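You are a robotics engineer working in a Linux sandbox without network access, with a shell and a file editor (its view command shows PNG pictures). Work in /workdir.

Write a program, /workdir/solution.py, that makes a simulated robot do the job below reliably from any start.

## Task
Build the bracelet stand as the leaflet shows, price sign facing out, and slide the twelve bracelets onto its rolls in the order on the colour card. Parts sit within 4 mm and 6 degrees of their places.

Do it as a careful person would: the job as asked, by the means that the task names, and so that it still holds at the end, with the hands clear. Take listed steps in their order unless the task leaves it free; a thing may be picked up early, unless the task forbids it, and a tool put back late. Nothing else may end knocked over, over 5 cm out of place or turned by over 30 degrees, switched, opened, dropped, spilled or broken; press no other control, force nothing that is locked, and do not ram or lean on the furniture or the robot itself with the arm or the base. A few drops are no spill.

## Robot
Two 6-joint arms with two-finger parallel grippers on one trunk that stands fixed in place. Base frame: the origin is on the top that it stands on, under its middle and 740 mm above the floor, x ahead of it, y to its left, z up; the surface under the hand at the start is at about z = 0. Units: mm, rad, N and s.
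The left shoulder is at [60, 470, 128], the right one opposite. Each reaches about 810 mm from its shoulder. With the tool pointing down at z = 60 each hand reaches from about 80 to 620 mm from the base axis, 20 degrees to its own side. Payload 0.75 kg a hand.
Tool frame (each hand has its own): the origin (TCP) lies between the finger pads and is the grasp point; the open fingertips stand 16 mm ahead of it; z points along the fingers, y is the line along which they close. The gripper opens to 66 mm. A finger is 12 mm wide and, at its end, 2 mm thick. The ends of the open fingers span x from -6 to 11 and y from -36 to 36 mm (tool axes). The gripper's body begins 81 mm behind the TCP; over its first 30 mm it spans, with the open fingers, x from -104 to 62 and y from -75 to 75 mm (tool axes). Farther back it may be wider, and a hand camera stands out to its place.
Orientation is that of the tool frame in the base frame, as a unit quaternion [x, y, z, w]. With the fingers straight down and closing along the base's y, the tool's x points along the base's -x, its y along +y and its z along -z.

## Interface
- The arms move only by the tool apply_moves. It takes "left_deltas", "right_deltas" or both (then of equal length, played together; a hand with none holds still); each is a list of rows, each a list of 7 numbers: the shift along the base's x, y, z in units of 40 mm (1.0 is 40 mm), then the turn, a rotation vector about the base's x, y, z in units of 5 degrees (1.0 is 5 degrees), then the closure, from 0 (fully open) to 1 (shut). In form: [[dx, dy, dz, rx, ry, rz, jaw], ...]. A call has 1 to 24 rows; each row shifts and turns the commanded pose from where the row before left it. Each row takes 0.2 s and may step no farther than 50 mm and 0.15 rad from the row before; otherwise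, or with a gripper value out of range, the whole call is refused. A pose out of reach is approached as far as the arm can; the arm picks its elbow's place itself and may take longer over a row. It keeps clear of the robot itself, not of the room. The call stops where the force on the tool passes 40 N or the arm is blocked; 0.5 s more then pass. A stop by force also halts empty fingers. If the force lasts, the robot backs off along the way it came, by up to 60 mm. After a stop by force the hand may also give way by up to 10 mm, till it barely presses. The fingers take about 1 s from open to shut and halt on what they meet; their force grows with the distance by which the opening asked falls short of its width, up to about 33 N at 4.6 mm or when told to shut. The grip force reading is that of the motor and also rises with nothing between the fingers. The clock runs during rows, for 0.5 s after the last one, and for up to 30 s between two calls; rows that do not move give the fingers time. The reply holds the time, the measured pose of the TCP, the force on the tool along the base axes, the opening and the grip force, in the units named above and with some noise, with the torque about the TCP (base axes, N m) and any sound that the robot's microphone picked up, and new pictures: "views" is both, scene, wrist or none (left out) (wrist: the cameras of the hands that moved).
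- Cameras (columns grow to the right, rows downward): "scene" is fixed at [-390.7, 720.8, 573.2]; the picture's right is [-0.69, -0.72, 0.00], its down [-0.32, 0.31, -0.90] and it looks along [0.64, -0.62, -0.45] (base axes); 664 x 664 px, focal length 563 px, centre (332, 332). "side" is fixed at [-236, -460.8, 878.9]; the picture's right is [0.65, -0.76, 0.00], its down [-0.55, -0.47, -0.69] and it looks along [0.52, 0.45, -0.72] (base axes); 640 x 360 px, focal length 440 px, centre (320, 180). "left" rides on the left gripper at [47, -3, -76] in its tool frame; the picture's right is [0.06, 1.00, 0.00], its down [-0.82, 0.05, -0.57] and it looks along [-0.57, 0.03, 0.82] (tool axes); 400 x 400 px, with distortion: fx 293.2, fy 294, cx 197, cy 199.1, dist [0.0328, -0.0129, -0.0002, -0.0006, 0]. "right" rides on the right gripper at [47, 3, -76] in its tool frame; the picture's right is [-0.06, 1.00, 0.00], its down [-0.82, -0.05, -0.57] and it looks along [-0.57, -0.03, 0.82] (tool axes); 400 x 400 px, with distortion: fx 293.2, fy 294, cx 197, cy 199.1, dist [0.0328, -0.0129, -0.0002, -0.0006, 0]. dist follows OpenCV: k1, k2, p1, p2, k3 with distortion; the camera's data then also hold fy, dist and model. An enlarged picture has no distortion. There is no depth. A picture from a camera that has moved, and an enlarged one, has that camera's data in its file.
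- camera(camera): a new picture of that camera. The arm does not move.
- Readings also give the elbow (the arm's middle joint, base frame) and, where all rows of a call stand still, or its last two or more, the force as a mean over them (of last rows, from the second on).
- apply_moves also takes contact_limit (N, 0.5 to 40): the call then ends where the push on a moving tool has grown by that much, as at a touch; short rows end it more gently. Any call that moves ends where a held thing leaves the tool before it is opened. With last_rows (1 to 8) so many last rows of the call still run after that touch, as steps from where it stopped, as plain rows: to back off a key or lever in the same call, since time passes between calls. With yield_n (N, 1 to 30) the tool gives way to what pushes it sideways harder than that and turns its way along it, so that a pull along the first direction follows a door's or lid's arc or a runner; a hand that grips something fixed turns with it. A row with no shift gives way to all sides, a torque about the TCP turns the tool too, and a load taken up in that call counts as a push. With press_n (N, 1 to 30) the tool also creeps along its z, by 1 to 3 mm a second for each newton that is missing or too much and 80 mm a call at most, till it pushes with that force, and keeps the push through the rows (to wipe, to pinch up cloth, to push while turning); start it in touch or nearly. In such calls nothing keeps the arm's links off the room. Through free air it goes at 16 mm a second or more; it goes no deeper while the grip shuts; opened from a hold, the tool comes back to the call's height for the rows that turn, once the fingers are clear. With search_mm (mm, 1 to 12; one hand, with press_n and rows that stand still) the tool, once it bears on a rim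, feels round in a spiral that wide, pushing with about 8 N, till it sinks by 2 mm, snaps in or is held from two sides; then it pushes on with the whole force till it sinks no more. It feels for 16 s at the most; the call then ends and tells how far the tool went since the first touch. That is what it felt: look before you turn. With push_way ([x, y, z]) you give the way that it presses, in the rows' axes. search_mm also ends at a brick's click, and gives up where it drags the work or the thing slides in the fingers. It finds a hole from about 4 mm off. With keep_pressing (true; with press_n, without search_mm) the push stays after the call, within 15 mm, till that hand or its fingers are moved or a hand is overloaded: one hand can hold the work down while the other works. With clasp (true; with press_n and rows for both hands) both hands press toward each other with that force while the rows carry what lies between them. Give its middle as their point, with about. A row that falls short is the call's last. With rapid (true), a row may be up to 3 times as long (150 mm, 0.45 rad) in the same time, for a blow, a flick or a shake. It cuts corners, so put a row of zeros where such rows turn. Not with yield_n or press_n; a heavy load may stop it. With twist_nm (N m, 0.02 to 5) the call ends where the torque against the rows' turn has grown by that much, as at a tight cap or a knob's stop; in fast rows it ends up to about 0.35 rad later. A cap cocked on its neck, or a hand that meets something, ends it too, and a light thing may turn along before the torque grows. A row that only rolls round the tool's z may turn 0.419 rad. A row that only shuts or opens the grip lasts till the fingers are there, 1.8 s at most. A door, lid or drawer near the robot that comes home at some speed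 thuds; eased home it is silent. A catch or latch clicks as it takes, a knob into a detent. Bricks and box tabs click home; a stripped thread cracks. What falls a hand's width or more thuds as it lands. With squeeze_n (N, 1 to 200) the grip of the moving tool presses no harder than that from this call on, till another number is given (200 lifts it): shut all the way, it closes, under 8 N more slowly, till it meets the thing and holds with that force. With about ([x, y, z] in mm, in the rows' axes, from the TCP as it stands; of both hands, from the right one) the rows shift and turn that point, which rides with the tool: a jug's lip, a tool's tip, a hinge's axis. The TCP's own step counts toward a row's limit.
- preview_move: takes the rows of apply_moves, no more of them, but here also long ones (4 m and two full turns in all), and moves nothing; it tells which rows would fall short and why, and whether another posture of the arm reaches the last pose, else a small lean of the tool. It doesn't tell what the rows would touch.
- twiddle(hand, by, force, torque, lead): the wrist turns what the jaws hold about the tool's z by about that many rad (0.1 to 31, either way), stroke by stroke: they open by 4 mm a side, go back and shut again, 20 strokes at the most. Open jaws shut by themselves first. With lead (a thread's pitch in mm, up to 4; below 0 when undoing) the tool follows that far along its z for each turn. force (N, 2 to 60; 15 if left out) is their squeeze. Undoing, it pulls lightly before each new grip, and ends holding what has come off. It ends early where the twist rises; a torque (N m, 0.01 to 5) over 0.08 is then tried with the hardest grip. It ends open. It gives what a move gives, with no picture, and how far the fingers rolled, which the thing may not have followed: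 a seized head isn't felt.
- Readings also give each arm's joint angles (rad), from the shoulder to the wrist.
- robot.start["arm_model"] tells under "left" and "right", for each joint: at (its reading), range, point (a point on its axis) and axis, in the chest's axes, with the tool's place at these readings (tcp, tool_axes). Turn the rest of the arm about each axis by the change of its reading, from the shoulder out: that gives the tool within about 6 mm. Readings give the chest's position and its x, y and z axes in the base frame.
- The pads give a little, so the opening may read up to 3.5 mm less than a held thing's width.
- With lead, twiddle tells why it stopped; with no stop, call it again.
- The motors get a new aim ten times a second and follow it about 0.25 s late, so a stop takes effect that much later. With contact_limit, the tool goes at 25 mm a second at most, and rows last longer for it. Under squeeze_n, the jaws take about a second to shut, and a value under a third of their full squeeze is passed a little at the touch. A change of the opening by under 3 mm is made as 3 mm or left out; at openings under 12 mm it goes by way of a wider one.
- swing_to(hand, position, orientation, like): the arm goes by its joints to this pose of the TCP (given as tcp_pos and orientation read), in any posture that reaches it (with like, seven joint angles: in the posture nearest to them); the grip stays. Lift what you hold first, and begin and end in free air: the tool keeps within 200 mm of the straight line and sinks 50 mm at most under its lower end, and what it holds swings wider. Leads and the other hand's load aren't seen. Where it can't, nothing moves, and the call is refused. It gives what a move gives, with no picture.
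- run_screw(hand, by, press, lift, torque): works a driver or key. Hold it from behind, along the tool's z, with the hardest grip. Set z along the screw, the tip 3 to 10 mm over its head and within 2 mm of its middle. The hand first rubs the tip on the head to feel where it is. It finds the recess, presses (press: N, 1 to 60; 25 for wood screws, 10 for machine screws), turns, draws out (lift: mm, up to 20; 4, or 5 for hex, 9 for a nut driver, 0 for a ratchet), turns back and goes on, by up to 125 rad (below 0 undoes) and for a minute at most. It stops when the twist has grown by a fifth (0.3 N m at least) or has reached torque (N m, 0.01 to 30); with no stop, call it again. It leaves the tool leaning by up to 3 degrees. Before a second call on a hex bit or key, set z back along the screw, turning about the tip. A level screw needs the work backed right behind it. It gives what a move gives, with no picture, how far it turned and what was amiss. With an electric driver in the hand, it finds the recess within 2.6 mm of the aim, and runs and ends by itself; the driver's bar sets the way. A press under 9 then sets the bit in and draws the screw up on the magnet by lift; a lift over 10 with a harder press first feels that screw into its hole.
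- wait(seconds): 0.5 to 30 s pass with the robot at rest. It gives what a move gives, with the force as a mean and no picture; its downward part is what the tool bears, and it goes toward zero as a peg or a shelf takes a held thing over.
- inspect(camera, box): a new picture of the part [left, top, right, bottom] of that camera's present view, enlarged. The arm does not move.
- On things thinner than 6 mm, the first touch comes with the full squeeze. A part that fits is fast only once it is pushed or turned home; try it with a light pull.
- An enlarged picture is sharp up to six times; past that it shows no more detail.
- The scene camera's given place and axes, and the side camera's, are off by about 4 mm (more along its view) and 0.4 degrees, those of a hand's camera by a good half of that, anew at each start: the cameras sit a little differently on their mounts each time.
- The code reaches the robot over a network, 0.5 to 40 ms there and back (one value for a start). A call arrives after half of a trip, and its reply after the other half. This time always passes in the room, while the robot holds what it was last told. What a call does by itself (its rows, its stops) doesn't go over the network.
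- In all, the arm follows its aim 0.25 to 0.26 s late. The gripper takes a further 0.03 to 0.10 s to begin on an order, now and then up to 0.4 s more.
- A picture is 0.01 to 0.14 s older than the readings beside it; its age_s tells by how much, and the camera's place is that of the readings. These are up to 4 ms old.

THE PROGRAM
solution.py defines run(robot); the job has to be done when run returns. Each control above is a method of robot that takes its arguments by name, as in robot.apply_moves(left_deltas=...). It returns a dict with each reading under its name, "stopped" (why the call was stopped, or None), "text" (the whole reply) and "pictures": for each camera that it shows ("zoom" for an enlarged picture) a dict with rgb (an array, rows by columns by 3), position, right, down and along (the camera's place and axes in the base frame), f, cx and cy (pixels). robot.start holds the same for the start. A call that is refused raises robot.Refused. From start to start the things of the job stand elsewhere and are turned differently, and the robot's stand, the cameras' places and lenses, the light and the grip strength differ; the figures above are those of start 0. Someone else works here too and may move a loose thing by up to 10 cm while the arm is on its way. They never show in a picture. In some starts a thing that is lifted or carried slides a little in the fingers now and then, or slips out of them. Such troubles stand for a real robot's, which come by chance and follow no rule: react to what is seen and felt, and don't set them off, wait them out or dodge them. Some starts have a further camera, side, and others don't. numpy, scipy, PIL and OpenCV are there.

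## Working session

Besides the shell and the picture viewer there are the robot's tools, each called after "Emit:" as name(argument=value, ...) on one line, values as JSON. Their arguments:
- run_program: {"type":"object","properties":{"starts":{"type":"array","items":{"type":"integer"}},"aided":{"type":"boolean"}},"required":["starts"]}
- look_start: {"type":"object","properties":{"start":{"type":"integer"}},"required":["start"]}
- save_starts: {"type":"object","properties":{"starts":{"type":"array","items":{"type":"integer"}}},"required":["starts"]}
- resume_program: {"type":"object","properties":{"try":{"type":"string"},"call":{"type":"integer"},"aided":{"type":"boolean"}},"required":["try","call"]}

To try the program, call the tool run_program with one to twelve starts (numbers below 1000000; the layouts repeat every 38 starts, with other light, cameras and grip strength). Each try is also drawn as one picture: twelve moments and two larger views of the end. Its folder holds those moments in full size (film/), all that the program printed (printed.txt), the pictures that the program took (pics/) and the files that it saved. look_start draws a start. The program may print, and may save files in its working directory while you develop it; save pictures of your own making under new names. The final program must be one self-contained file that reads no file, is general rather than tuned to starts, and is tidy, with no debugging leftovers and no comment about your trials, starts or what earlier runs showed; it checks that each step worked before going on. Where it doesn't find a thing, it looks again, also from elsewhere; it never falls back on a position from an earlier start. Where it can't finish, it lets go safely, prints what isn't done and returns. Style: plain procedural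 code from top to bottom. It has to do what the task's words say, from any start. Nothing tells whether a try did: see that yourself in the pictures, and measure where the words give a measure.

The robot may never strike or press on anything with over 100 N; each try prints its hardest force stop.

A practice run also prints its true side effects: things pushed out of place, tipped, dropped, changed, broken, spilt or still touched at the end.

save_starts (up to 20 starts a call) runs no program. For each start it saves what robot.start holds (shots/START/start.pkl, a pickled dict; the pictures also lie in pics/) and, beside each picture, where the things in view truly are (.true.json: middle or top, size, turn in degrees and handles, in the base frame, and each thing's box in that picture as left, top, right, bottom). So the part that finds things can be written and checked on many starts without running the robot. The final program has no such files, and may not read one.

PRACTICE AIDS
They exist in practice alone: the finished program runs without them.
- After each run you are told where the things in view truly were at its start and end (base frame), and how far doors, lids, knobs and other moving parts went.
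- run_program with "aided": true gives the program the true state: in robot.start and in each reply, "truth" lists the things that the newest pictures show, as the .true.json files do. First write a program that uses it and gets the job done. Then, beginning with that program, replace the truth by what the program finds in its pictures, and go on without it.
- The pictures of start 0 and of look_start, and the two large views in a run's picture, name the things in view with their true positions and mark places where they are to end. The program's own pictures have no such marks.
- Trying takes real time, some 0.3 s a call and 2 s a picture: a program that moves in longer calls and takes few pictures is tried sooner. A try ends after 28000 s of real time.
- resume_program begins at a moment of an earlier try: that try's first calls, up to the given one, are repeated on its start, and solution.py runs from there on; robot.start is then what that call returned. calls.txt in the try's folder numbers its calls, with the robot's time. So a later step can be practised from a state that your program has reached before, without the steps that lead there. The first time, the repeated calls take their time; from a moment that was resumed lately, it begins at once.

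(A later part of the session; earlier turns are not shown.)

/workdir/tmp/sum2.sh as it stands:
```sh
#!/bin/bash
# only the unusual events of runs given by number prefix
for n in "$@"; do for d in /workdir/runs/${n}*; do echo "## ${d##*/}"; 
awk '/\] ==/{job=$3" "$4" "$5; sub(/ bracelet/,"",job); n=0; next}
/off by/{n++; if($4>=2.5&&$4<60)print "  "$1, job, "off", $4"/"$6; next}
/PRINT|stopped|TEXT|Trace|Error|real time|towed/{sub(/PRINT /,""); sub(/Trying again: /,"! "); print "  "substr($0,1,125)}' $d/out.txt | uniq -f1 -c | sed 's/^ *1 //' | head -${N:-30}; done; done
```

Emit:
run_program(starts=[8,10,12,14,15,16,19,2])

```text
start 8: the program ran to its end; ended at 340 s after 186 calls; force stops 0; side effects: none; picture: runs/033_start8/film.png
truly, at the start (base frame, mm): weighted stand base middle [366.0, -28.0, 15.0], turned -85.0 degrees; short oak post middle [539.0, 221.0, 57.0], turned -75.0 degrees; velvet roll middle [369.0, -234.0, 21.0], turned -89.0 degrees; studded bracelet middle [387.0, 276.0, 10.0], turned 70.0 degrees; studded bracelet middle [388.0, 398.0, 10.0], turned 148.0 degrees; studded bracelet middle [179.0, 184.0, 10.0], turned -8.0 degrees; studded bracelet middle [290.0, -235.0, 32.0], turned -90.0 degrees; studded bracelet middle [178.0, -275.0, 10.0], turned -122.0 degrees; studded bracelet middle [140.0, -162.0, 10.0], turned -127.0 degrees; tall oak post middle [522.0, 283.0, 95.0], turned -75.0 degrees; velvet roll middle [451.0, -250.0, 21.0], turned -87.0 degrees; studded bracelet middle [478.0, 119.0, 10.0], turned -60.0 degrees; studded bracelet middle [382.0, 152.0, 10.0], turned -5.0 degrees; studded bracelet middle [191.0, 304.0, 10.0], turned -149.0 degrees; studded bracelet middle [251.0, -392.0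, 10.0], turned 121.0 degrees; studded bracelet middle [411.0, -437.0, 10.0], turned -16.0 degrees
truly, at the end (base frame, mm): weighted stand base middle [366.0, -28.0, 15.0], turned -85.0 degrees; short oak post middle [539.0, 221.0, 57.0], turned -75.0 degrees; velvet roll middle [369.0, -234.0, 21.0], turned -89.0 degrees; studded bracelet middle [387.0, 276.0, 10.0], turned 70.0 degrees; studded bracelet middle [388.0, 398.0, 10.0], turned 148.0 degrees; studded bracelet middle [179.0, 184.0, 10.0], turned -8.0 degrees; studded bracelet middle [290.0, -235.0, 32.0], turned -90.0 degrees; studded bracelet middle [178.0, -275.0, 10.0], turned -122.0 degrees; studded bracelet middle [140.0, -162.0, 10.0], turned -127.0 degrees; tall oak post middle [526.0, 266.0, 95.0], turned -75.0 degrees; velvet roll middle [451.0, -250.0, 21.0], turned -87.0 degrees; studded bracelet middle [478.0, 119.0, 10.0], turned -60.0 degrees; studded bracelet middle [382.0, 152.0, 10.0], turned -5.0 degrees; studded bracelet middle [191.0, 304.0, 10.0], turned -149.0 degrees; studded bracelet middle [251.0, -392.0, 10.0], turned 121.0 degrees; studded bracelet middle [411.0, -437.0, 10.0], turned -16.0 degrees

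start 10: the program ran to its end; ended at 1484 s after 665 calls; force stops 0; side effects: none; picture: runs/033_start10/film.png
truly, at the start (base frame, mm): weighted stand base middle [335.0, 51.0, 15.0], turned -96.0 degrees; short oak post middle [473.0, 286.0, 57.0], turned -115.0 degrees; velvet roll middle [357.0, -140.0, 21.0], turned 92.0 degrees; studded bracelet middle [335.0, 454.0, 10.0], turned 137.0 degrees; studded bracelet middle [381.0, 178.0, 10.0], turned -112.0 degrees; studded bracelet middle [381.0, 373.0, 10.0], turned -177.0 degrees; studded bracelet middle [292.0, -387.0, 10.0], turned 84.0 degrees; studded bracelet middle [347.0, -283.0, 10.0], turned 170.0 degrees; studded bracelet middle [72.0, -161.0, 10.0], turned 107.0 degrees; tall oak post middle [501.0, 344.0, 95.0], turned -115.0 degrees; velvet roll middle [453.0, -228.0, 21.0], turned -92.0 degrees; studded bracelet middle [310.0, 192.0, 10.0], turned 59.0 degrees; studded bracelet middle [532.0, 98.0, 10.0], turned -17.0 degrees; studded bracelet middle [466.0, 191.0, 10.0], turned 78.0 degrees; studded bracelet middle [435.0, -87.0, 10.0], turned 93.0 degrees; studded bracelet middle [126.0, -68.0, 10.0], turned -132.0 degrees
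truly, at the end (base frame, mm): weighted stand base middle [335.0, 51.0, 15.0], turned -96.0 degrees; short oak post middle [301.0, 55.0, 61.0], turned 174.0 degrees; velvet roll middle [300.0, 55.0, 116.0], turned 84.0 degrees; studded bracelet middle [308.0, 126.0, 109.0], turned 84.0 degrees; studded bracelet middle [306.0, 106.0, 109.0], turned 84.0 degrees; studded bracelet middle [304.0, 83.0, 109.0], turned 84.0 degrees; studded bracelet middle [298.0, 27.0, 109.0], turned -96.0 degrees; studded bracelet middle [295.0, 7.0, 109.0], turned -96.0 degrees; studded bracelet middle [293.0, -16.0, 109.0], turned -97.0 degrees; tall oak post middle [400.0, 45.0, 99.0], turned 84.0 degrees; velvet roll middle [400.0, 45.0, 191.0], turned -96.0 degrees; studded bracelet middle [408.0, 117.0, 184.0], turned 84.0 degrees; studded bracelet middle [405.0, 94.0, 184.0], turned 83.0 degrees; studded bracelet middle [403.0, 73.0, 184.0], turned 85.0 degrees; studded bracelet middle [397.0, 17.0, 184.0], turned -96.0 degrees; studded bracelet middle [395.0, -4.0, 184.0], turned -97.0 degrees

start 12: the program ran to its end; ended at 1400 s after 656 calls; force stops 0; side effects: none; picture: runs/033_start12/film.png
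truly, at the start (base frame, mm): weighted stand base middle [425.0, 15.0, 15.0], turned -93.0 degrees; short oak post middle [485.0, 146.0, 57.0], turned -60.0 degrees; velvet roll middle [404.0, -220.0, 21.0], turned -88.0 degrees; studded bracelet middle [198.0, 378.0, 10.0], turned -121.0 degrees; studded bracelet middle [176.0, 56.0, 10.0], turned -84.0 degrees; studded bracelet middle [524.0, 390.0, 10.0], turned 0.0 degrees; studded bracelet middle [129.0, -178.0, 10.0], turned -99.0 degrees; studded bracelet middle [130.0, -65.0, 10.0], turned 143.0 degrees; studded bracelet middle [349.0, -298.0, 28.0], turned 179.0 degrees; tall oak post middle [453.0, 202.0, 95.0], turned -60.0 degrees; velvet roll middle [481.0, -249.0, 21.0], turned -90.0 degrees; studded bracelet middle [395.0, 359.0, 10.0], turned 68.0 degrees; studded bracelet middle [151.0, 238.0, 10.0], turned -89.0 degrees; studded bracelet middle [299.0, 460.0, 10.0], turned 87.0 degrees; studded bracelet middle [197.0, -366.0, 10.0], turned 39.0 degrees; studded bracelet middle [290.0, -175.0, 32.0], turned -90.0 degrees
truly, at the end (base frame, mm): weighted stand base middle [425.0, 15.0, 15.0], turned -93.0 degrees; short oak post middle [390.0, 17.0, 61.0], turned 177.0 degrees; velvet roll middle [390.0, 18.0, 116.0], turned -93.0 degrees; studded bracelet middle [394.0, 89.0, 109.0], turned 87.0 degrees; studded bracelet middle [393.0, 68.0, 109.0], turned 86.0 degrees; studded bracelet middle [392.0, 46.0, 109.0], turned 87.0 degrees; studded bracelet middle [389.0, -11.0, 109.0], turned -93.0 degrees; studded bracelet middle [388.0, -33.0, 109.0], turned -93.0 degrees; studded bracelet middle [387.0, -54.0, 109.0], turned 87.0 degrees; tall oak post middle [490.0, 12.0, 99.0], turned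 177.0 degrees; velvet roll middle [490.0, 12.0, 191.0], turned -93.0 degrees; studded bracelet middle [494.0, 84.0, 184.0], turned 88.0 degrees; studded bracelet middle [492.0, 61.0, 184.0], turned 88.0 degrees; studded bracelet middle [491.0, 40.0, 184.0], turned 87.0 degrees; studded bracelet middle [489.0, -15.0, 184.0], turned -92.0 degrees; studded bracelet middle [487.0, -39.0, 184.0], turned -93.0 degrees

start 14: the program ran to its end; ended at 1397 s after 628 calls; force stops 0; side effects: none; picture: runs/033_start14/film.png
truly, at the start (base frame, mm): weighted stand base middle [395.0, 0.0, 15.0], turned -90.0 degrees; short oak post middle [507.0, 237.0, 57.0], turned -93.0 degrees; velvet roll middle [395.0, -250.0, 21.0], turned -90.0 degrees; studded bracelet middle [393.0, 133.0, 10.0], turned -10.0 degrees; studded bracelet middle [340.0, 419.0, 10.0], turned 67.0 degrees; studded bracelet middle [264.0, 118.0, 10.0], turned 8.0 degrees; studded bracelet middle [290.0, -235.0, 32.0], turned -90.0 degrees; studded bracelet middle [113.0, -279.0, 10.0], turned -2.0 degrees; studded bracelet middle [544.0, -85.0, 10.0], turned 38.0 degrees; tall oak post middle [511.0, 301.0, 95.0], turned -93.0 degrees; velvet roll middle [480.0, -257.0, 21.0], turned -93.0 degrees; studded bracelet middle [395.0, 262.0, 10.0], turned 142.0 degrees; studded bracelet middle [577.0, 79.0, 10.0], turned 178.0 degrees; studded bracelet middle [196.0, 203.0, 10.0], turned 22.0 degrees; studded bracelet middle [314.0, -422.0, 10.0], turned 13.0 degrees; studded bracelet middle [331.0, -126.0, 10.0], turned 14.0 degrees
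truly, at the end (base frame, mm): weighted stand base middle [395.0, 0.0, 15.0], turned -90.0 degrees; short oak post middle [360.0, 0.0, 61.0], turned 179.0 degrees; velvet roll middle [360.0, 0.0, 116.0], turned 89.0 degrees; studded bracelet middle [361.0, 71.0, 109.0], turned 89.0 degrees; studded bracelet middle [361.0, 50.0, 109.0], turned 89.0 degrees; studded bracelet middle [360.0, 29.0, 109.0], turned 89.0 degrees; studded bracelet middle [360.0, -28.0, 109.0], turned 89.0 degrees; studded bracelet middle [359.0, -50.0, 109.0], turned -91.0 degrees; studded bracelet middle [359.0, -71.0, 109.0], turned -91.0 degrees; tall oak post middle [460.0, 0.0, 99.0], turned -90.0 degrees; velvet roll middle [460.0, 0.0, 191.0], turned -90.0 degrees; studded bracelet middle [395.0, 262.0, 10.0], turned 142.0 degrees; studded bracelet middle [423.0, 150.0, 29.0], turned 67.0 degrees; studded bracelet middle [460.0, 29.0, 184.0], turned 88.0 degrees; studded bracelet middle [460.0, -27.0, 184.0], turned -91.0 degrees; studded bracelet middle [331.0, -126.0, 10.0], turned 14.0 degrees

start 15: the program ran to its end; ended at 1474 s after 665 calls; force stops 0; side effects: none; picture: runs/033_start15/film.png
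truly, at the start (base frame, mm): weighted stand base middle [395.0, 0.0, 15.0], turned -90.0 degrees; short oak post middle [430.0, 200.0, 57.0], turned -94.0 degrees; velvet roll middle [387.0, -280.0, 21.0], turned -85.0 degrees; studded bracelet middle [128.0, 134.0, 10.0], turned 129.0 degrees; studded bracelet middle [553.0, 243.0, 10.0], turned 129.0 degrees; studded bracelet middle [235.0, 70.0, 10.0], turned 58.0 degrees; studded bracelet middle [203.0, -80.0, 10.0], turned -93.0 degrees; studded bracelet middle [108.0, -299.0, 10.0], turned 130.0 degrees; studded bracelet middle [349.0, -123.0, 10.0], turned 121.0 degrees; tall oak post middle [435.0, 264.0, 95.0], turned -94.0 degrees; velvet roll middle [474.0, -251.0, 21.0], turned -91.0 degrees; studded bracelet middle [122.0, 239.0, 10.0], turned -33.0 degrees; studded bracelet middle [586.0, -2.0, 10.0], turned 169.0 degrees; studded bracelet middle [380.0, 471.0, 10.0], turned -166.0 degrees; studded bracelet middle [221.0, -425.0, 10.0], turned -46.0 degrees; studded bracelet middle [113.0, -182.0, 10.0], turned -30.0 degrees
truly, at the end (base frame, mm): weighted stand base middle [395.0, 0.0, 15.0], turned -90.0 degrees; short oak post middle [360.0, 0.0, 61.0], turned 180.0 degrees; velvet roll middle [360.0, 0.0, 116.0], turned 90.0 degrees; studded bracelet middle [360.0, 72.0, 109.0], turned 90.0 degrees; studded bracelet middle [360.0, 50.0, 109.0], turned 90.0 degrees; studded bracelet middle [360.0, 27.0, 109.0], turned 90.0 degrees; studded bracelet middle [360.0, -29.0, 109.0], turned -90.0 degrees; studded bracelet middle [359.0, -49.0, 109.0], turned -90.0 degrees; studded bracelet middle [359.0, -72.0, 109.0], turned -91.0 degrees; tall oak post middle [460.0, 0.0, 99.0], turned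 -90.0 degrees; velvet roll middle [460.0, 0.0, 191.0], turned -90.0 degrees; studded bracelet middle [459.0, 72.0, 184.0], turned 90.0 degrees; studded bracelet middle [459.0, 50.0, 184.0], turned 90.0 degrees; studded bracelet middle [459.0, 28.0, 184.0], turned 91.0 degrees; studded bracelet middle [460.0, -28.0, 184.0], turned -90.0 degrees; studded bracelet middle [460.0, -50.0, 184.0], turned -90.0 degrees

start 16: the program ran to its end; ended at 1575 s after 700 calls; force stops 0; side effects: none; picture: runs/033_start16/film.png
truly, at the start (base frame, mm): weighted stand base middle [395.0, 0.0, 15.0], turned -90.0 degrees; short oak post middle [448.0, 273.0, 57.0], turned -92.0 degrees; velvet roll middle [395.0, -250.0, 21.0], turned -90.0 degrees; studded bracelet middle [178.0, 254.0, 10.0], turned -35.0 degrees; studded bracelet middle [368.0, 344.0, 10.0], turned 148.0 degrees; studded bracelet middle [471.0, 157.0, 10.0], turned 169.0 degrees; studded bracelet middle [332.0, -104.0, 10.0], turned -97.0 degrees; studded bracelet middle [327.0, -390.0, 10.0], turned 26.0 degrees; studded bracelet middle [229.0, -226.0, 10.0], turned 11.0 degrees; tall oak post middle [451.0, 337.0, 95.0], turned -92.0 degrees; velvet roll middle [482.0, -256.0, 21.0], turned -89.0 degrees; studded bracelet middle [368.0, 103.0, 10.0], turned 152.0 degrees; studded bracelet middle [211.0, 75.0, 10.0], turned -116.0 degrees; studded bracelet middle [168.0, 369.0, 10.0], turned -130.0 degrees; studded bracelet middle [155.0, -308.0, 10.0], turned 15.0 degrees; studded bracelet middle [430.0, -115.0, 10.0], turned 9.0 degrees
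truly, at the end (base frame, mm): weighted stand base middle [395.0, 0.0, 15.0], turned -90.0 degrees; short oak post middle [360.0, 0.0, 61.0], turned 180.0 degrees; velvet roll middle [360.0, 0.0, 116.0], turned 90.0 degrees; studded bracelet middle [360.0, 73.0, 109.0], turned 91.0 degrees; studded bracelet middle [360.0, 51.0, 109.0], turned 90.0 degrees; studded bracelet middle [360.0, 28.0, 109.0], turned 90.0 degrees; studded bracelet middle [360.0, -28.0, 109.0], turned -91.0 degrees; studded bracelet middle [359.0, -49.0, 109.0], turned -90.0 degrees; studded bracelet middle [359.0, -71.0, 109.0], turned -90.0 degrees; tall oak post middle [460.0, 0.0, 99.0], turned -90.0 degrees; velvet roll middle [460.0, 0.0, 191.0], turned -89.0 degrees; studded bracelet middle [459.0, 72.0, 184.0], turned 91.0 degrees; studded bracelet middle [459.0, 49.0, 184.0], turned 91.0 degrees; studded bracelet middle [459.0, 28.0, 184.0], turned 91.0 degrees; studded bracelet middle [460.0, -29.0, 184.0], turned -89.0 degrees; studded bracelet middle [460.0, -50.0, 184.0], turned -90.0 degrees

start 19: the program ran to its end; ended at 1615 s after 723 calls; force stops 0; side effects: none; picture: runs/033_start19/film.png
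truly, at the start (base frame, mm): weighted stand base middle [395.0, 0.0, 15.0], turned -90.0 degrees; short oak post middle [462.0, 269.0, 57.0], turned -73.0 degrees; velvet roll middle [393.0, -232.0, 21.0], turned -80.0 degrees; studded bracelet middle [201.0, 365.0, 10.0], turned 94.0 degrees; studded bracelet middle [164.0, 126.0, 10.0], turned 159.0 degrees; studded bracelet middle [356.0, 239.0, 10.0], turned 178.0 degrees; studded bracelet middle [436.0, -420.0, 10.0], turned 82.0 degrees; studded bracelet middle [252.0, -423.0, 10.0], turned 123.0 degrees; studded bracelet middle [298.0, 107.0, 10.0], turned -154.0 degrees; tall oak post middle [443.0, 330.0, 95.0], turned -73.0 degrees; velvet roll middle [474.0, -263.0, 21.0], turned -90.0 degrees; studded bracelet middle [521.0, 260.0, 10.0], turned 20.0 degrees; studded bracelet middle [405.0, 147.0, 10.0], turned -49.0 degrees; studded bracelet middle [590.0, 69.0, 10.0], turned -94.0 degrees; studded bracelet middle [177.0, -327.0, 10.0], turned 0.0 degrees; studded bracelet middle [166.0, -156.0, 10.0], turned -19.0 degrees
truly, at the end (base frame, mm): weighted stand base middle [395.0, 0.0, 15.0], turned -90.0 degrees; short oak post middle [360.0, 0.0, 61.0], turned 180.0 degrees; velvet roll middle [360.0, 0.0, 116.0], turned 90.0 degrees; studded bracelet middle [360.0, 71.0, 109.0], turned 91.0 degrees; studded bracelet middle [360.0, 50.0, 109.0], turned 90.0 degrees; studded bracelet middle [360.0, 29.0, 109.0], turned 90.0 degrees; studded bracelet middle [359.0, -28.0, 109.0], turned -90.0 degrees; studded bracelet middle [359.0, -49.0, 109.0], turned -90.0 degrees; studded bracelet middle [360.0, -72.0, 109.0], turned 89.0 degrees; tall oak post middle [460.0, 0.0, 99.0], turned -90.0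 degrees; velvet roll middle [460.0, 0.0, 191.0], turned -90.0 degrees; studded bracelet middle [460.0, 72.0, 184.0], turned 91.0 degrees; studded bracelet middle [460.0, 49.0, 184.0], turned 90.0 degrees; studded bracelet middle [460.0, 28.0, 184.0], turned 90.0 degrees; studded bracelet middle [460.0, -28.0, 184.0], turned -90.0 degrees; studded bracelet middle [460.0, -49.0, 184.0], turned -89.0 degrees

start 2: the program ran to its end; ended at 2273 s after 1014 calls; force stops 0; side effects: none; picture: runs/033_start2/film.png
truly, at the start (base frame, mm): weighted stand base middle [419.0, -17.0, 15.0], turned 177.0 degrees; short oak post middle [399.0, 148.0, 57.0], turned -73.0 degrees; velvet roll middle [375.0, -318.0, 21.0], turned -89.0 degrees; studded bracelet middle [381.0, 293.0, 10.0], turned 28.0 degrees; studded bracelet middle [318.0, 444.0, 10.0], turned 122.0 degrees; studded bracelet middle [236.0, 62.0, 10.0], turned -139.0 degrees; studded bracelet middle [256.0, -430.0, 10.0], turned -99.0 degrees; studded bracelet middle [145.0, -237.0, 10.0], turned 176.0 degrees; studded bracelet middle [354.0, -194.0, 10.0], turned 27.0 degrees; tall oak post middle [380.0, 209.0, 95.0], turned -73.0 degrees; velvet roll middle [459.0, -307.0, 21.0], turned 105.0 degrees; studded bracelet middle [500.0, 281.0, 10.0], turned 144.0 degrees; studded bracelet middle [536.0, 367.0, 10.0], turned -37.0 degrees; studded bracelet middle [87.0, 271.0, 10.0], turned -85.0 degrees; studded bracelet middle [142.0, -319.0, 10.0], turned 81.0 degrees; studded bracelet middle [223.0, -49.0, 10.0], turned 100.0 degrees
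truly, at the end (base frame, mm): weighted stand base middle [299.0, 22.0, 15.0], turned 160.0 degrees; short oak post middle [311.0, 55.0, 61.0], turned 159.0 degrees; velvet roll middle [311.0, 55.0, 116.0], turned -21.0 degrees; studded bracelet middle [230.0, -22.0, 184.0], turned 158.0 degrees; studded bracelet middle [210.0, -15.0, 184.0], turned 161.0 degrees; studded bracelet middle [252.0, -30.0, 184.0], turned 161.0 degrees; studded bracelet middle [346.0, -64.0, 184.0], turned -20.0 degrees; studded bracelet middle [306.0, -49.0, 184.0], turned -19.0 degrees; studded bracelet middle [325.0, -56.0, 184.0], turned -19.0 degrees; tall oak post middle [277.0, -39.0, 99.0], turned -20.0 degrees; velvet roll middle [277.0, -39.0, 191.0], turned -19.0 degrees; studded bracelet middle [285.0, 65.0, 109.0], turned 160.0 degrees; studded bracelet middle [245.0, 80.0, 109.0], turned 159.0 degrees; studded bracelet middle [265.0, 73.0, 109.0], turned 159.0 degrees; studded bracelet middle [337.0, 45.0, 109.0], turned -20.0 degrees; studded bracelet middle [379.0, 30.0, 109.0], turned 159.0 degrees
```

```bash
cd /workdir; N=24 tmp/sum2.sh 033
```

```text
## 033_start10
  [663] The stand is built.
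  [665] real time 684 cpu 86
## 033_start12
  [654] The stand is built.
  [656] real time 631 cpu 83
## 033_start14
  [69] ! the fingers met something beside the short post
  [74] ! the short post is not where it was
  [76] Looking for the short post
  [85] ! the fingers met something beside the short post
  [93] ! the short post is not where it was
  [97] Moving the short post to a handier spot.
  [97] ! the short post is out of reach
  [101] ! the short post is not where it was
  [103] Looking for the short post
  [107] ! the short post is not where it was
  [109] Looking for the short post
  [116] ! the short post is not where it was
  [118] Looking for the short post
  [123] ! the short post is not where it was
  [125] Looking for the short post
      8   [551] ! no free way for the left arm
  [590] Stopped: the purple bracelet could not be fitted. Not done: purple bracelet, teal bracelet, red bracelet, orange bracel
  [628] real time 728 cpu 182
## 033_start15
  [663] The stand is built.
  [665] real time 671 cpu 87
## 033_start16
  [634] Moving the sign to a handier spot.
  [698] The stand is built.
  [700] real time 705 cpu 90
## 033_start19
  [307] Moving the purple bracelet to a handier spot.
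  [443] roll   off 4.4/1.1
  [721] The stand is built.
  [723] real time 731 cpu 88
## 033_start2
  [62] Moving the orange bracelet to a handier spot.
  [86] Moving the teal bracelet to a handier spot.
  [119]    towed [363.28 -16.44 146.32] [350.64  -6.2  151.58] [7.8, -1.4, 0.2] 58.5
  [122] Looking for the base
  [134]    towed [338.66 -23.47 137.73] [327.54 -17.49 139.66] [8.8, 2.7, 0.0] 58.5
  [137] Looking for the base
  [209] ! the base is not where it was
  [211] Looking for the base
  [214] Moving the roll to a handier spot.
  [573] green -28 off 2.7/0.6
  [613] green -28 off 3.3/2.8
  [649] green -28 off 3.6/2.9
  [656] Moving the green bracelet to a handier spot.
  [706] green -28 off 3.0/4.5
  [885] orange 72 off 4.4/0.5
  [947] Moving the sign to a handier spot.
  [947] ! the sign is out of reach
  [956] Moving the sign to a handier spot.
  [956] ! the sign is out of reach
  [964] Moving the sign to a handier spot.
  [964] ! the sign is out of reach
  [973] Moving the sign to a handier spot.
  [973] ! the sign is out of reach
  [981] Moving the sign to a handier spot.
## 033_start8
      2   [70] ! the short post is not where it was
  [76] Looking for the short post
  [80] ! the short post is not where it was
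  [82] Looking for the short post
  [90] ! the short post is not where it was
  [92] Looking for the short post
  [126] ! the short post is not where it was
  [128] Looking for the short post
  [135] ! the short post is not where it was
  [137] Looking for the short post
  [171] ! the short post is not where it was
  [173] Looking for the short post
  [180] ! the short post is not where it was
  [182] Stopped: the short post could not be fitted. Not done: short post, roll, yellow bracelet, red bracelet, orange bracelet
  [186] real time 204 cpu 34
```

```bash
cd /workdir; grep "found.*holder" runs/033_start8/out.txt; awk '/== short/{f=1} f' runs/033_start8/out.txt | cut -c1-120 | sed 's/  */ /g' | head -32; cd tmp; cat sheet.py | head -20
```

```text
[59] found full holder None [535. 255.  12.]
[64] == short post 
[66] refit tall post [-7.53 -5.21 0.51 -0.07 -0.29 9.46] share 0.61 paint 0.53 doubt 0.71
[66] refit teal bracelet [ 0.34 0.95 -1.11 -0.19 -0.12 -0. ] share 0.92 paint 0.96 doubt 0.83
[66] refit short post [-0.09 -2.18 0.13 0.04 0.16 13.68] share 0.65 paint 0.98 doubt 1.22
[66] view 3 locate
[70] refit short post [ 8.58 -3.31 4.4 -0.39 0.61 3.21] share 0.50 paint 0.98 doubt 0.84
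[70] view 4 take
[70] PRINT Trying again: the short post is not where it was
[72] off by 365.3 mm 23.7 deg
[74] refit short post [ 1.03 2.49 0.04 0.09 -0.32 -8.75] share 0.54 paint 0.98 doubt 1.25
[74] view 5 missed
[74] PRINT Trying again: the short post is not where it was
[76] PRINT Looking for the short post
[78] view 6 search
[78] find short post None [628. 110. 11.] 126 sum 1.01 max 1.01 share 0.52
[78] find short post None [638. 88. 11.] 111 sum 1.01 max 1.01 share 0.49
[78] find short post None [613. 133. 11.] 128 sum 0.89 max 0.89 share 0.49
[78] find short post None [585. 176. 57.] -133 sum 0.90 max 0.90 share 0.58
[78] find short post None [586. 180. 57.] 100 sum 0.85 max 0.85 share 0.54
[78] find short post None [585. 176. 57.] -97 sum 0.85 max 0.85 share 0.42
[78] off by 332.6 mm 35.3 deg
[80] refit holder [ 0.64 0.12 -0.3 0.07 -0. -0.17] share 0.82 paint 0.65 doubt 0.70
[80] refit short post [28.73 -8.59 0.07 0.03 -0.11 1.56] share 0.30 paint 0.00 doubt 1.51
[80] view 7 missed
[80] PRINT Trying again: the short post is not where it was
[82] PRINT Looking for the short post
[84] view 8 search
[86] view 9 search
[86] find short post None [375. 80. 11.] -169 sum 0.69 max 0.73 share 0.50
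[86] find short post None [352. 73. 11.] 21 sum 0.59 max 0.65 share 0.47
[86] find short post None [396. 79. 11.] -176 sum 0.51 max 0.51 share 0.46
[86] find short post None [411. 131. 57.] 107 sum 0.47 max 0.49 share 0.53
import sys, cv2, numpy as np
def sheet(files, out, cols, size=None, labels=None):
    ims=[cv2.imread(f) if isinstance(f,str) else f for f in files]
    if size: ims=[cv2.resize(i,(size,int(i.shape[0]*size/i.shape[1])),interpolation=cv2.INTER_AREA) for i in ims]
    h=max(i.shape[0] for i in ims); w=max(i.shape[1] for i in ims)
    rows=(len(ims)+cols-1)//cols
    S=np.zeros((rows*h,cols*w,3),np.uint8)
    for k,i in enumerate(ims):
        r,c=divmod(k,cols); S[r*h:r*h+i.shape[0],c*w:c*w+i.shape[1]]=i
        lab = labels[k] if labels else (files[k].split('/')[-1][:-4] if isinstance(files[k],str) else str(k))
        cv2.putText(S,str(lab),(c*w+4,r*h+14),0,0.45,(0,255,255),1)
    cv2.imwrite(out,S)
if __name__=='__main__':
    sheet(sys.argv[4:], sys.argv[1], int(sys.argv[2]), int(sys.argv[3]) or None)
```

```bash
cd /workdir; cat src/d_find.py; python3 tmp/sheet.py tmp/o.png 4 400 runs/033_start8/v00[3-6]*.jpg runs/033_start14/v00[3-6]*.jpg;  grep "found.*holder" runs/033_start14/out.txt; grep -h "find full" runs/033_start{8,14}/out.txt | cut -c1-100
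```

```text
# ---------------------------------------------------------------- finding things

TABLE_LOW, TABLE_HIGH = np.array([-30, -640]), np.array([720, 640])
SPOTS = 70
# Places on the table beside a rack, which must not be pale.
BESIDE_RACK = np.array([(x, y, -7) for x in range(-90, 91, 20) for y in (-50, 50)])


def paint_spots(kind, colour):
    """Points scattered through a thing, by the paint that shows there."""
    sizes = np.array([np.dot(half, np.roll(half, 1)) for _, _, half, _ in PARTS[kind]]) ** 0.5
    spots = {}
    for (_, centre, half, name), count in zip(PARTS[kind], SPOTS * sizes / sizes.sum()):
        cloud = centre + RANDOM.uniform(-1, 1, (900, 3)) * (np.array(half) - 0.8)
        cloud = cloud[distance_to({'kind': kind, 'pose': np.eye(4)}, cloud) < -0.7][:int(count) + 1]
        spots[name or colour] = np.vstack([spots.get(name or colour, np.zeros((0, 3))), cloud])
    return dict(spots, bare=BESIDE_RACK) if kind == 'rack' else spots


def evidence(picture, name, known, slack=5):
    """For each pixel: 1 if it shows a paint that no known thing accounts for, -1 if another, 0 if unsure."""
    layer = cv2.blur(2 * cv2.dilate(paint(picture, name), np.ones((slack, slack), np.uint8)) - 1, (slack, slack))
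    covered, owned = np.zeros((2,) + layer.shape, np.uint8)
    for thing in known:
        for form, centre, half, _ in PARTS[thing['kind']]:
            pixels, depth = project(picture, apply(thing['pose'], corners_of(form, centre, half)))
            if (depth > 40).sum() > 3:
                hull = cv2.convexHull(pixels[depth > 40].astype(np.int32))
                mask = covered if name in COLOURS and name != thing['colour'] and thing['kind'] not in ('card', 'leaflet') else owned
                cv2.fillConvexPoly(mask, hull, 1)
                cv2.polylines(mask, [hull], True, 1, 2 * slack if mask is owned else 1)
    for pixel, depth, radius in zip(*project(picture, picture['balls'][0]), picture['balls'][1]):
        if depth > 40:
            cv2.circle(owned, tuple(int(v) for v in pixel), int((radius + 5) * picture['f'] / depth), 1, -1)
    return np.where(covered, layer.clip(0), layer).clip(max=name != 'bare') * (picture['free'] & (owned == 0))


def paint_scores(poses, spots, pictures, layers):
    """For each picture and pose, from -1 to 1, how well the spots fall on their paints."""
    points = {name: apply(poses, cloud).astype(np.float32) for name, cloud in spots.items()}
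    return np.array([sum(pixel_values(layer[name], project(picture, points[name])[0]).sum(-1) for name in spots)
                     for picture, layer in zip(pictures, layers)]) / SPOTS


def on_table(places, rest):
    """Poses from rows of x, y and heading."""
    return frame(places * (1, 1, 0), places * (0, 0, 1)) @ rest


def place_of(pose, rest=np.eye(4)):
    """x, y and heading of a pose that rests on the table."""
    flat = pose[:3, :3] @ rest[:3, :3].T
    return np.r_[pose[:2, 3], np.arctan2(flat[1, 0] - flat[0, 1], flat[0, 0] + flat[1, 1])]


def likely_places(kind, rest, spots, pictures, layers):
    """A few distinct places where a resting thing would cover its paints best."""
    size, main = radius_of(kind), max(spots, key=lambda name: len(spots[name]))
    seeds = [np.zeros((0, 2))]
    for picture, layer in zip(pictures, layers):
        pixels, eye = np.argwhere(layer[main] > 0.6)[:, ::-1], picture['pose'][:3, 3]
        rays = np.c_[(pixels - picture['centre']) / picture['f'], np.ones(len(pixels))] @ picture['pose'][:3, :3].T
        seeds.append((eye + rays * (rest[2, 3] - eye[2]) / np.minimum(rays[:, 2:], -0.01))[:, :2])
    seeds = np.vstack(seeds)
    seeds = np.unique((seeds[((seeds > TABLE_LOW) & (seeds < TABLE_HIGH)).all(1)] / 5).round(), axis=0) * 5
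    if len(seeds) < 5:
        return []

    def score(places):
        facing = np.where(np.sin(places[..., 2]) < -0.6, 0, 9) if kind == 'card' else 0
        return paint_scores(on_table(places, rest), spots, pictures, layers).sum(0) - facing

    count = int(np.clip(12 * len(seeds), 1000, 5000))
    places = np.c_[RANDOM.choice(seeds, count) + RANDOM.normal(0, size / 2.5, (count, 2)), RANDOM.uniform(-np.pi, np.pi, count)]
    scores = score(places)
    for keep, scatter in ((24, 0.2), (16, 0.12), (8, 0.08), (5, 0.05), (4, 0.03), (3, 0.015)):
        places = distinct(places[np.argsort(-scores)], size, keep)
        tries = places + RANDOM.normal(0, scatter, (36, len(places), 3)) * (size, size, 1.5)
        tries[0], tries[1] = places, places + (0, 0, np.pi)
        scores = score(tries)
        places, scores = tries[scores.argmax(0), np.arange(len(places))], scores.max(0)
    return [on_table(place, rest) for place, value in zip(places, scores) if value > max(0.3, 0.7 * scores.max())]


def distinct(places, size, count):
    kept = []
    while len(places) and len(kept) < count:
        kept.append(places[0])
        places = places[(norm(places[:, :2] - places[0, :2], axis=1) > size / 3) | (np.cos(places[:, 2] - places[0, 2]) < 0.85)]
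    return np.array(kept)


def find(kind, pictures, colour=None, known=None, spread=(4, 4, 3, 1, 1, 5), level=True):
    """The pose of a thing on the table that is not among the known ones, or None."""
    spots, known = paint_spots(kind, colour), THINGS if known is None else known
    layers = [{name: evidence(picture, name, known) for name in spots} for picture in pictures]
    best, best_score = None, 0
    for rest in RESTS.get(kind, []):
        for pose in likely_places(kind, rest, spots, pictures, layers):
            if any((twin['kind'], twin['colour']) == (kind, colour) and norm((twin['pose'] - pose)[:3, 3]) < 25 for twin in known):
                continue
            scores = paint_scores(pose, spots, pictures, layers)
            clearest = np.argmax(scores / np.sqrt([norm(picture['pose'][:3, 3] - pose[:3, 3]) for picture in pictures]))
            motion, share, _ = align([{'kind': kind, 'colour': colour, 'pose': pose}], [pictures[clearest]], spread, known)
            LOG('  find', kind, colour, pose[:3, 3].round(), round(place_of(pose, rest)[2] / DEG), 'sum %.2f max %.2f share %.2f' % (scores.sum(), scores.max(), share))
            if share > 0.55 and scores[clearest] > 0.3 and scores.sum() * share ** 2 > best_score:
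                best, best_score = motion @ pose, scores.sum() * share ** 2
                if level:
                    eye = pictures[clearest]['pose'][:3, 3]
                    best[:3, 3] += (best[:3, 3] - eye) * (rest[2, 3] - best[2, 3]) / (best[2, 3] - eye[2])
                    best = on_table(place_of(best, rest), rest)
    return best


def find_leaflet(pictures):
    """The leaflet's pose: where a long strip of the table is hidden by paper, with none before or beside it."""
    def grid(xs, ys):
        return np.stack(np.meshgrid(xs, ys, 0., indexing='ij'), -1)[:, :, 0]

    cells, window = grid(np.arange(300, 800, 5), np.arange(-800, 800, 5)), grid(*[np.arange(-290, 291, 5)] * 2)
    votes = np.array([pixel_values(evidence(picture, 'pale', THINGS), project(picture, cells)[0]) for picture in pictures])
    paper, best = votes.sum(0) / (np.abs(votes).sum(0) + 1), (0.7, None)
    for heading in np.arange(-120, -59, 1.5) * DEG:
        x, y, _ = np.moveaxis(apply(turn(Z, -heading), window), -1, 0)
        strip = (np.abs(x) < 210) & (np.abs(y + 44) < 30)
        beside = (np.abs(x) < 260) & (np.abs(y + 64) < 50) & ~strip
        scores = cv2.filter2D(paper, -1, strip / strip.sum() - beside / beside.sum(), borderType=cv2.BORDER_CONSTANT)
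        if scores.max() > best[0]:
            best = scores.max(), on_table(cells.reshape(-1, 3)[scores.argmax()] + heading * Z, RESTS['leaflet'][0])
    LOG('leaflet', best[0])
    if best[1] is not None:
        return align([{'kind': 'sheet', 'colour': None, 'pose': best[1]}], pictures, (10, 10, 1, 0.3, 0.3, 1.5))[0] @ best[1]
[56] found full holder None [508. 273.  12.]
[59]   find full holder None [525. 252.  12.] 107 sum 4.16 max 0.68 share 0.74
[59]   find full holder None [522. 271.  12.] 62 sum 3.10 max 0.94 share 0.51
[59]   find full holder None [534. 243.  12.] 141 sum 2.93 max 0.61 share 0.53
[56]   find full holder None [500. 268.  12.] 93 sum 6.01 max 0.96 share 0.86
[56]   find full holder None [528. 222.  12.] -30 sum 4.23 max 0.58 share 0.54
```

View /workdir/tmp/o.png

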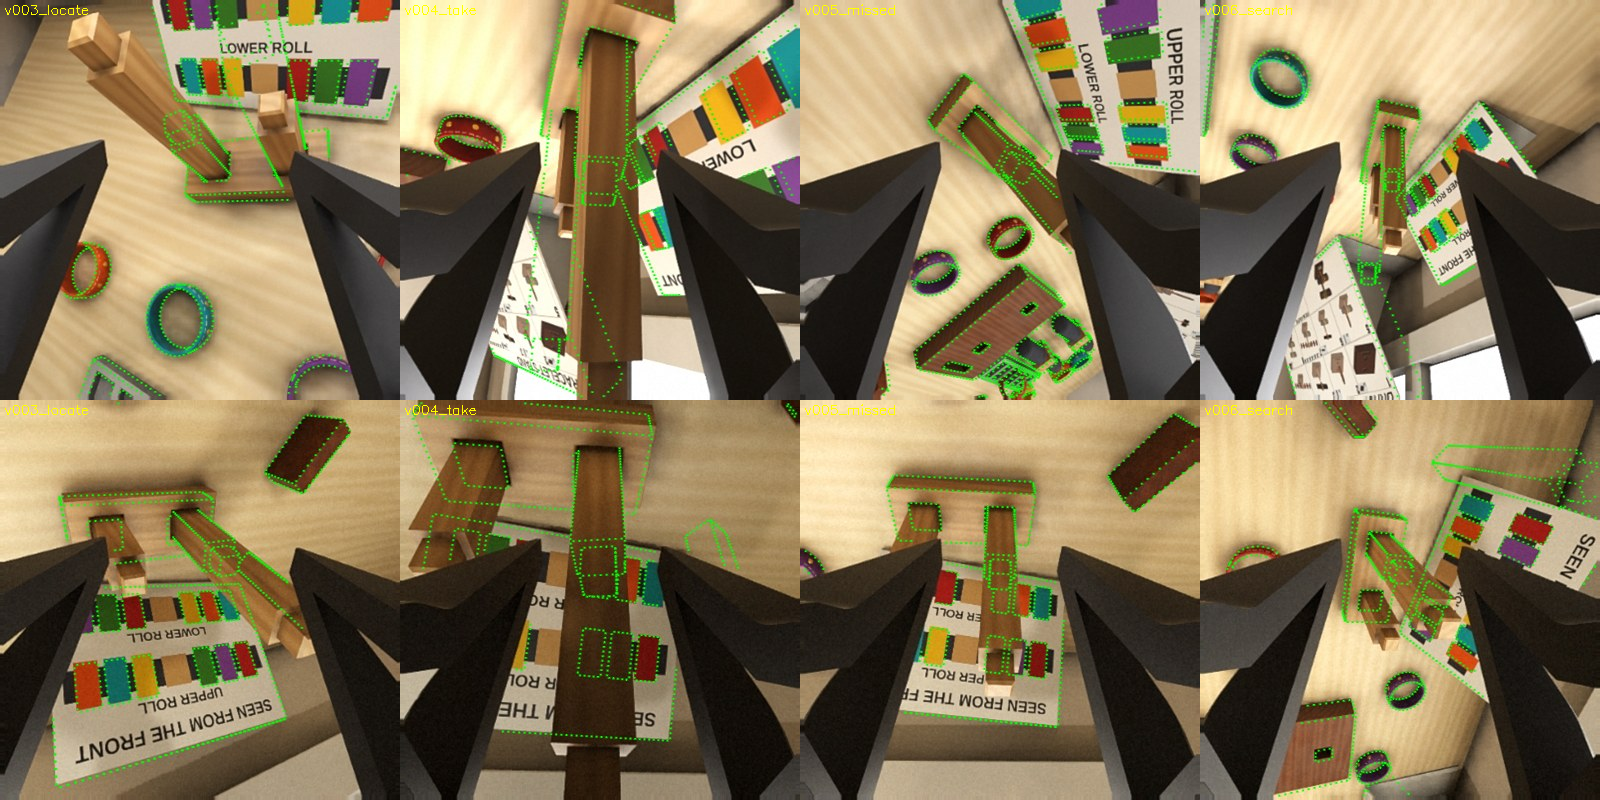

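```bash
cd /workdir; sed -n 1,94p src/c_pictures.py; ls runs/033_start8/pics | head -5; cat runs/033_start8/pics/$(ls runs/033_start8/pics | grep json | sed -n 6p)
```

```text
# ---------------------------------------------------------------- pictures

def project(picture, points):
    """Pixel places and depths of points in the room."""
    local = (points - picture['pose'][:3, 3]) @ picture['pose'][:3, :3]
    depth = np.maximum(local[..., 2], 1e-3)
    return local[..., :2] / depth[..., None] * picture['f'] + picture['centre'], depth


def pixel_values(layer, pixels):
    """Values of a picture layer at the nearest pixels; the layers are blank along their border."""
    columns = np.clip(pixels[..., 0] + 0.5, 0, layer.shape[1] - 1).astype(int)
    rows = np.clip(pixels[..., 1] + 0.5, 0, layer.shape[0] - 1).astype(int)
    return layer[rows, columns]


def finger_points(opening, side, points=FINGER_OUTLINE):
    return (points + Y * opening / 2) * (1, side, 1)


def develop(hand, raw):
    """A hand camera's picture without distortion, with its pose and the pixels that no finger hides."""
    lens = np.array([[raw['f'], 0, raw['cx']], [0, raw.get('fy', raw['f']), raw['cy']], [0, 0, 1]])
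    plain = np.array([[raw['f'], 0, raw['cx']], [0, raw['f'], raw['cy']], [0, 0, 1]])
    maps = cv2.initUndistortRectifyMap(lens, np.array(raw.get('dist', np.zeros(5)), float), None, plain,
                                       raw['rgb'].shape[1::-1], cv2.CV_32FC1)
    picture = {'rgb': cv2.remap(raw['rgb'].astype(np.float32), *maps, cv2.INTER_CUBIC, borderMode=cv2.BORDER_REPLICATE),
               'f': raw['f'], 'centre': plain[:2, 2], 'hand': hand, 'joints': read_joints(hand), 'gap': gap(hand),
               'pose': tool_pose(hand) @ CAMERA_MOUNT[hand], 'balls': present_balls(other(hand)), 'paints': {}}
    return dict(picture, free=free_pixels(picture))


def free_pixels(picture):
    free = np.zeros(picture['rgb'].shape[:2], np.uint8)
    free[3:-3, 3:-3] = 1
    carriage = np.array([(-25.7, 300, -50), (30, 300, -50), (30, 30, -50)])
    for side in (-1, 1):
        outline = finger_points(picture['gap'], side, np.vstack([carriage, FINGER_OUTLINE]))
        corners = project(dict(picture, pose=CAMERA_MOUNT[picture['hand']]), outline)[0].round().astype(np.int32)
        cv2.fillPoly(free, [corners], 0)
        cv2.polylines(free, [corners], True, 0, int(picture['f'] / 35))
    return free > 0


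TABLE_TINT = {}
HUES = {'red': (0, 19, 0.5), 'orange': (-37, 17, 0.6), 'yellow': (-84, 20, 0.55),
        'green': (-135, 32, 0.33), 'teal': (168, 26, 0.33), 'purple': (66, 30, 0.45)}


def tints(rgb):
    """Redness, blueness and brightness on a log scale."""
    red, green, blue = np.moveaxis(np.log(rgb.clip(0) + 6), -1, 0)
    return np.stack([red - green, blue - green, green])


def measure_table_tint(hand, pictures):
    rgb = np.vstack([picture['rgb'][picture['free']][::5] for picture in pictures])
    wood = (rgb.max(1) < 248) & (rgb.min(1) > 40) & (rgb[:, 0] > 1.25 * rgb[:, 2]) & (rgb[:, 1] > 0.7 * rgb[:, 0])
    TABLE_TINT[hand] = np.r_[np.median(tints(rgb[wood]), 1)[:2], np.median(tints(rgb)[2])]


def paint(picture, name):
    """How much, from 0 to 1, each pixel looks like a paint. Colours are judged against the table's."""
    def above(value, level, softness):
        return np.clip(0.5 + (value - level) / softness, 0, 1)

    layers = picture['paints']
    if not layers:
        red, blue, light = tints(cv2.GaussianBlur(picture['rgb'], (0, 0), 0.7)) - np.float32(TABLE_TINT[picture['hand']])[:, None, None]
        hue, vivid, warm, ruddy = np.arctan2(blue, red) / DEG, np.hypot(red, blue), red - blue, 2 * red + blue
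        for colour, (middle, width, least) in HUES.items():
            layers[colour] = above(width, np.abs((hue - middle + 180) % 360 - 180), 8) * above(vivid, least, 0.2)
        layers['coloured'] = np.max(list(layers.values()), 0)
        plain = 1 - layers['coloured']
        layers['walnut'] = plain * above(ruddy, 0.24 + 0.15 * warm.clip(0), 0.1) * above(-0.1, light, 0.2)
        layers['oak'] = (plain - layers['walnut']) * above(warm, np.clip(0.15 - 0.35 * light, 0.08, 0.3), 0.15)
        neutral = plain * above(-0.13, warm, 0.1) * above(0.2, ruddy, 0.1)
        layers['velvet'] = neutral * above(-0.5, light, 0.25)
        layers['pale'] = neutral * above(light, -0.95, 0.3) * np.where(picture['rgb'][..., 1] > 250, 0.5, 1).astype(np.float32)
        layers['bare'] = 1 - layers['pale']
    return layers[name]


def paints_of(thing):
    return [name or thing['colour'] for _, _, _, name in PARTS[thing['kind']]]


def in_sight(picture, points, things):
    """Whether points show in a picture, or are hidden by fingers, the other arm or things."""
    eye = picture['pose'][:3, 3]
    pixels, depth = project(picture, points)
    seen = (depth > 30) & pixel_values(picture['free'], pixels)
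000_left.json
000_left.png
000_right.json
000_right.png
000_scene.json
{"position": [154.5, -237.9, 349.7], "right": [-0.9038, 0.4275, -0.0203], "down": [0.4, 0.8606, 0.315], "along": [0.1522, 0.2765, -0.9489], "f": 293.2, "cx": 197.0, "cy": 199.1, "fy": 294.0, "dist": [0.0328, -0.0129, -0.0002, -0.0006, 0], "model": "radial", "age_s": 0.129}
```

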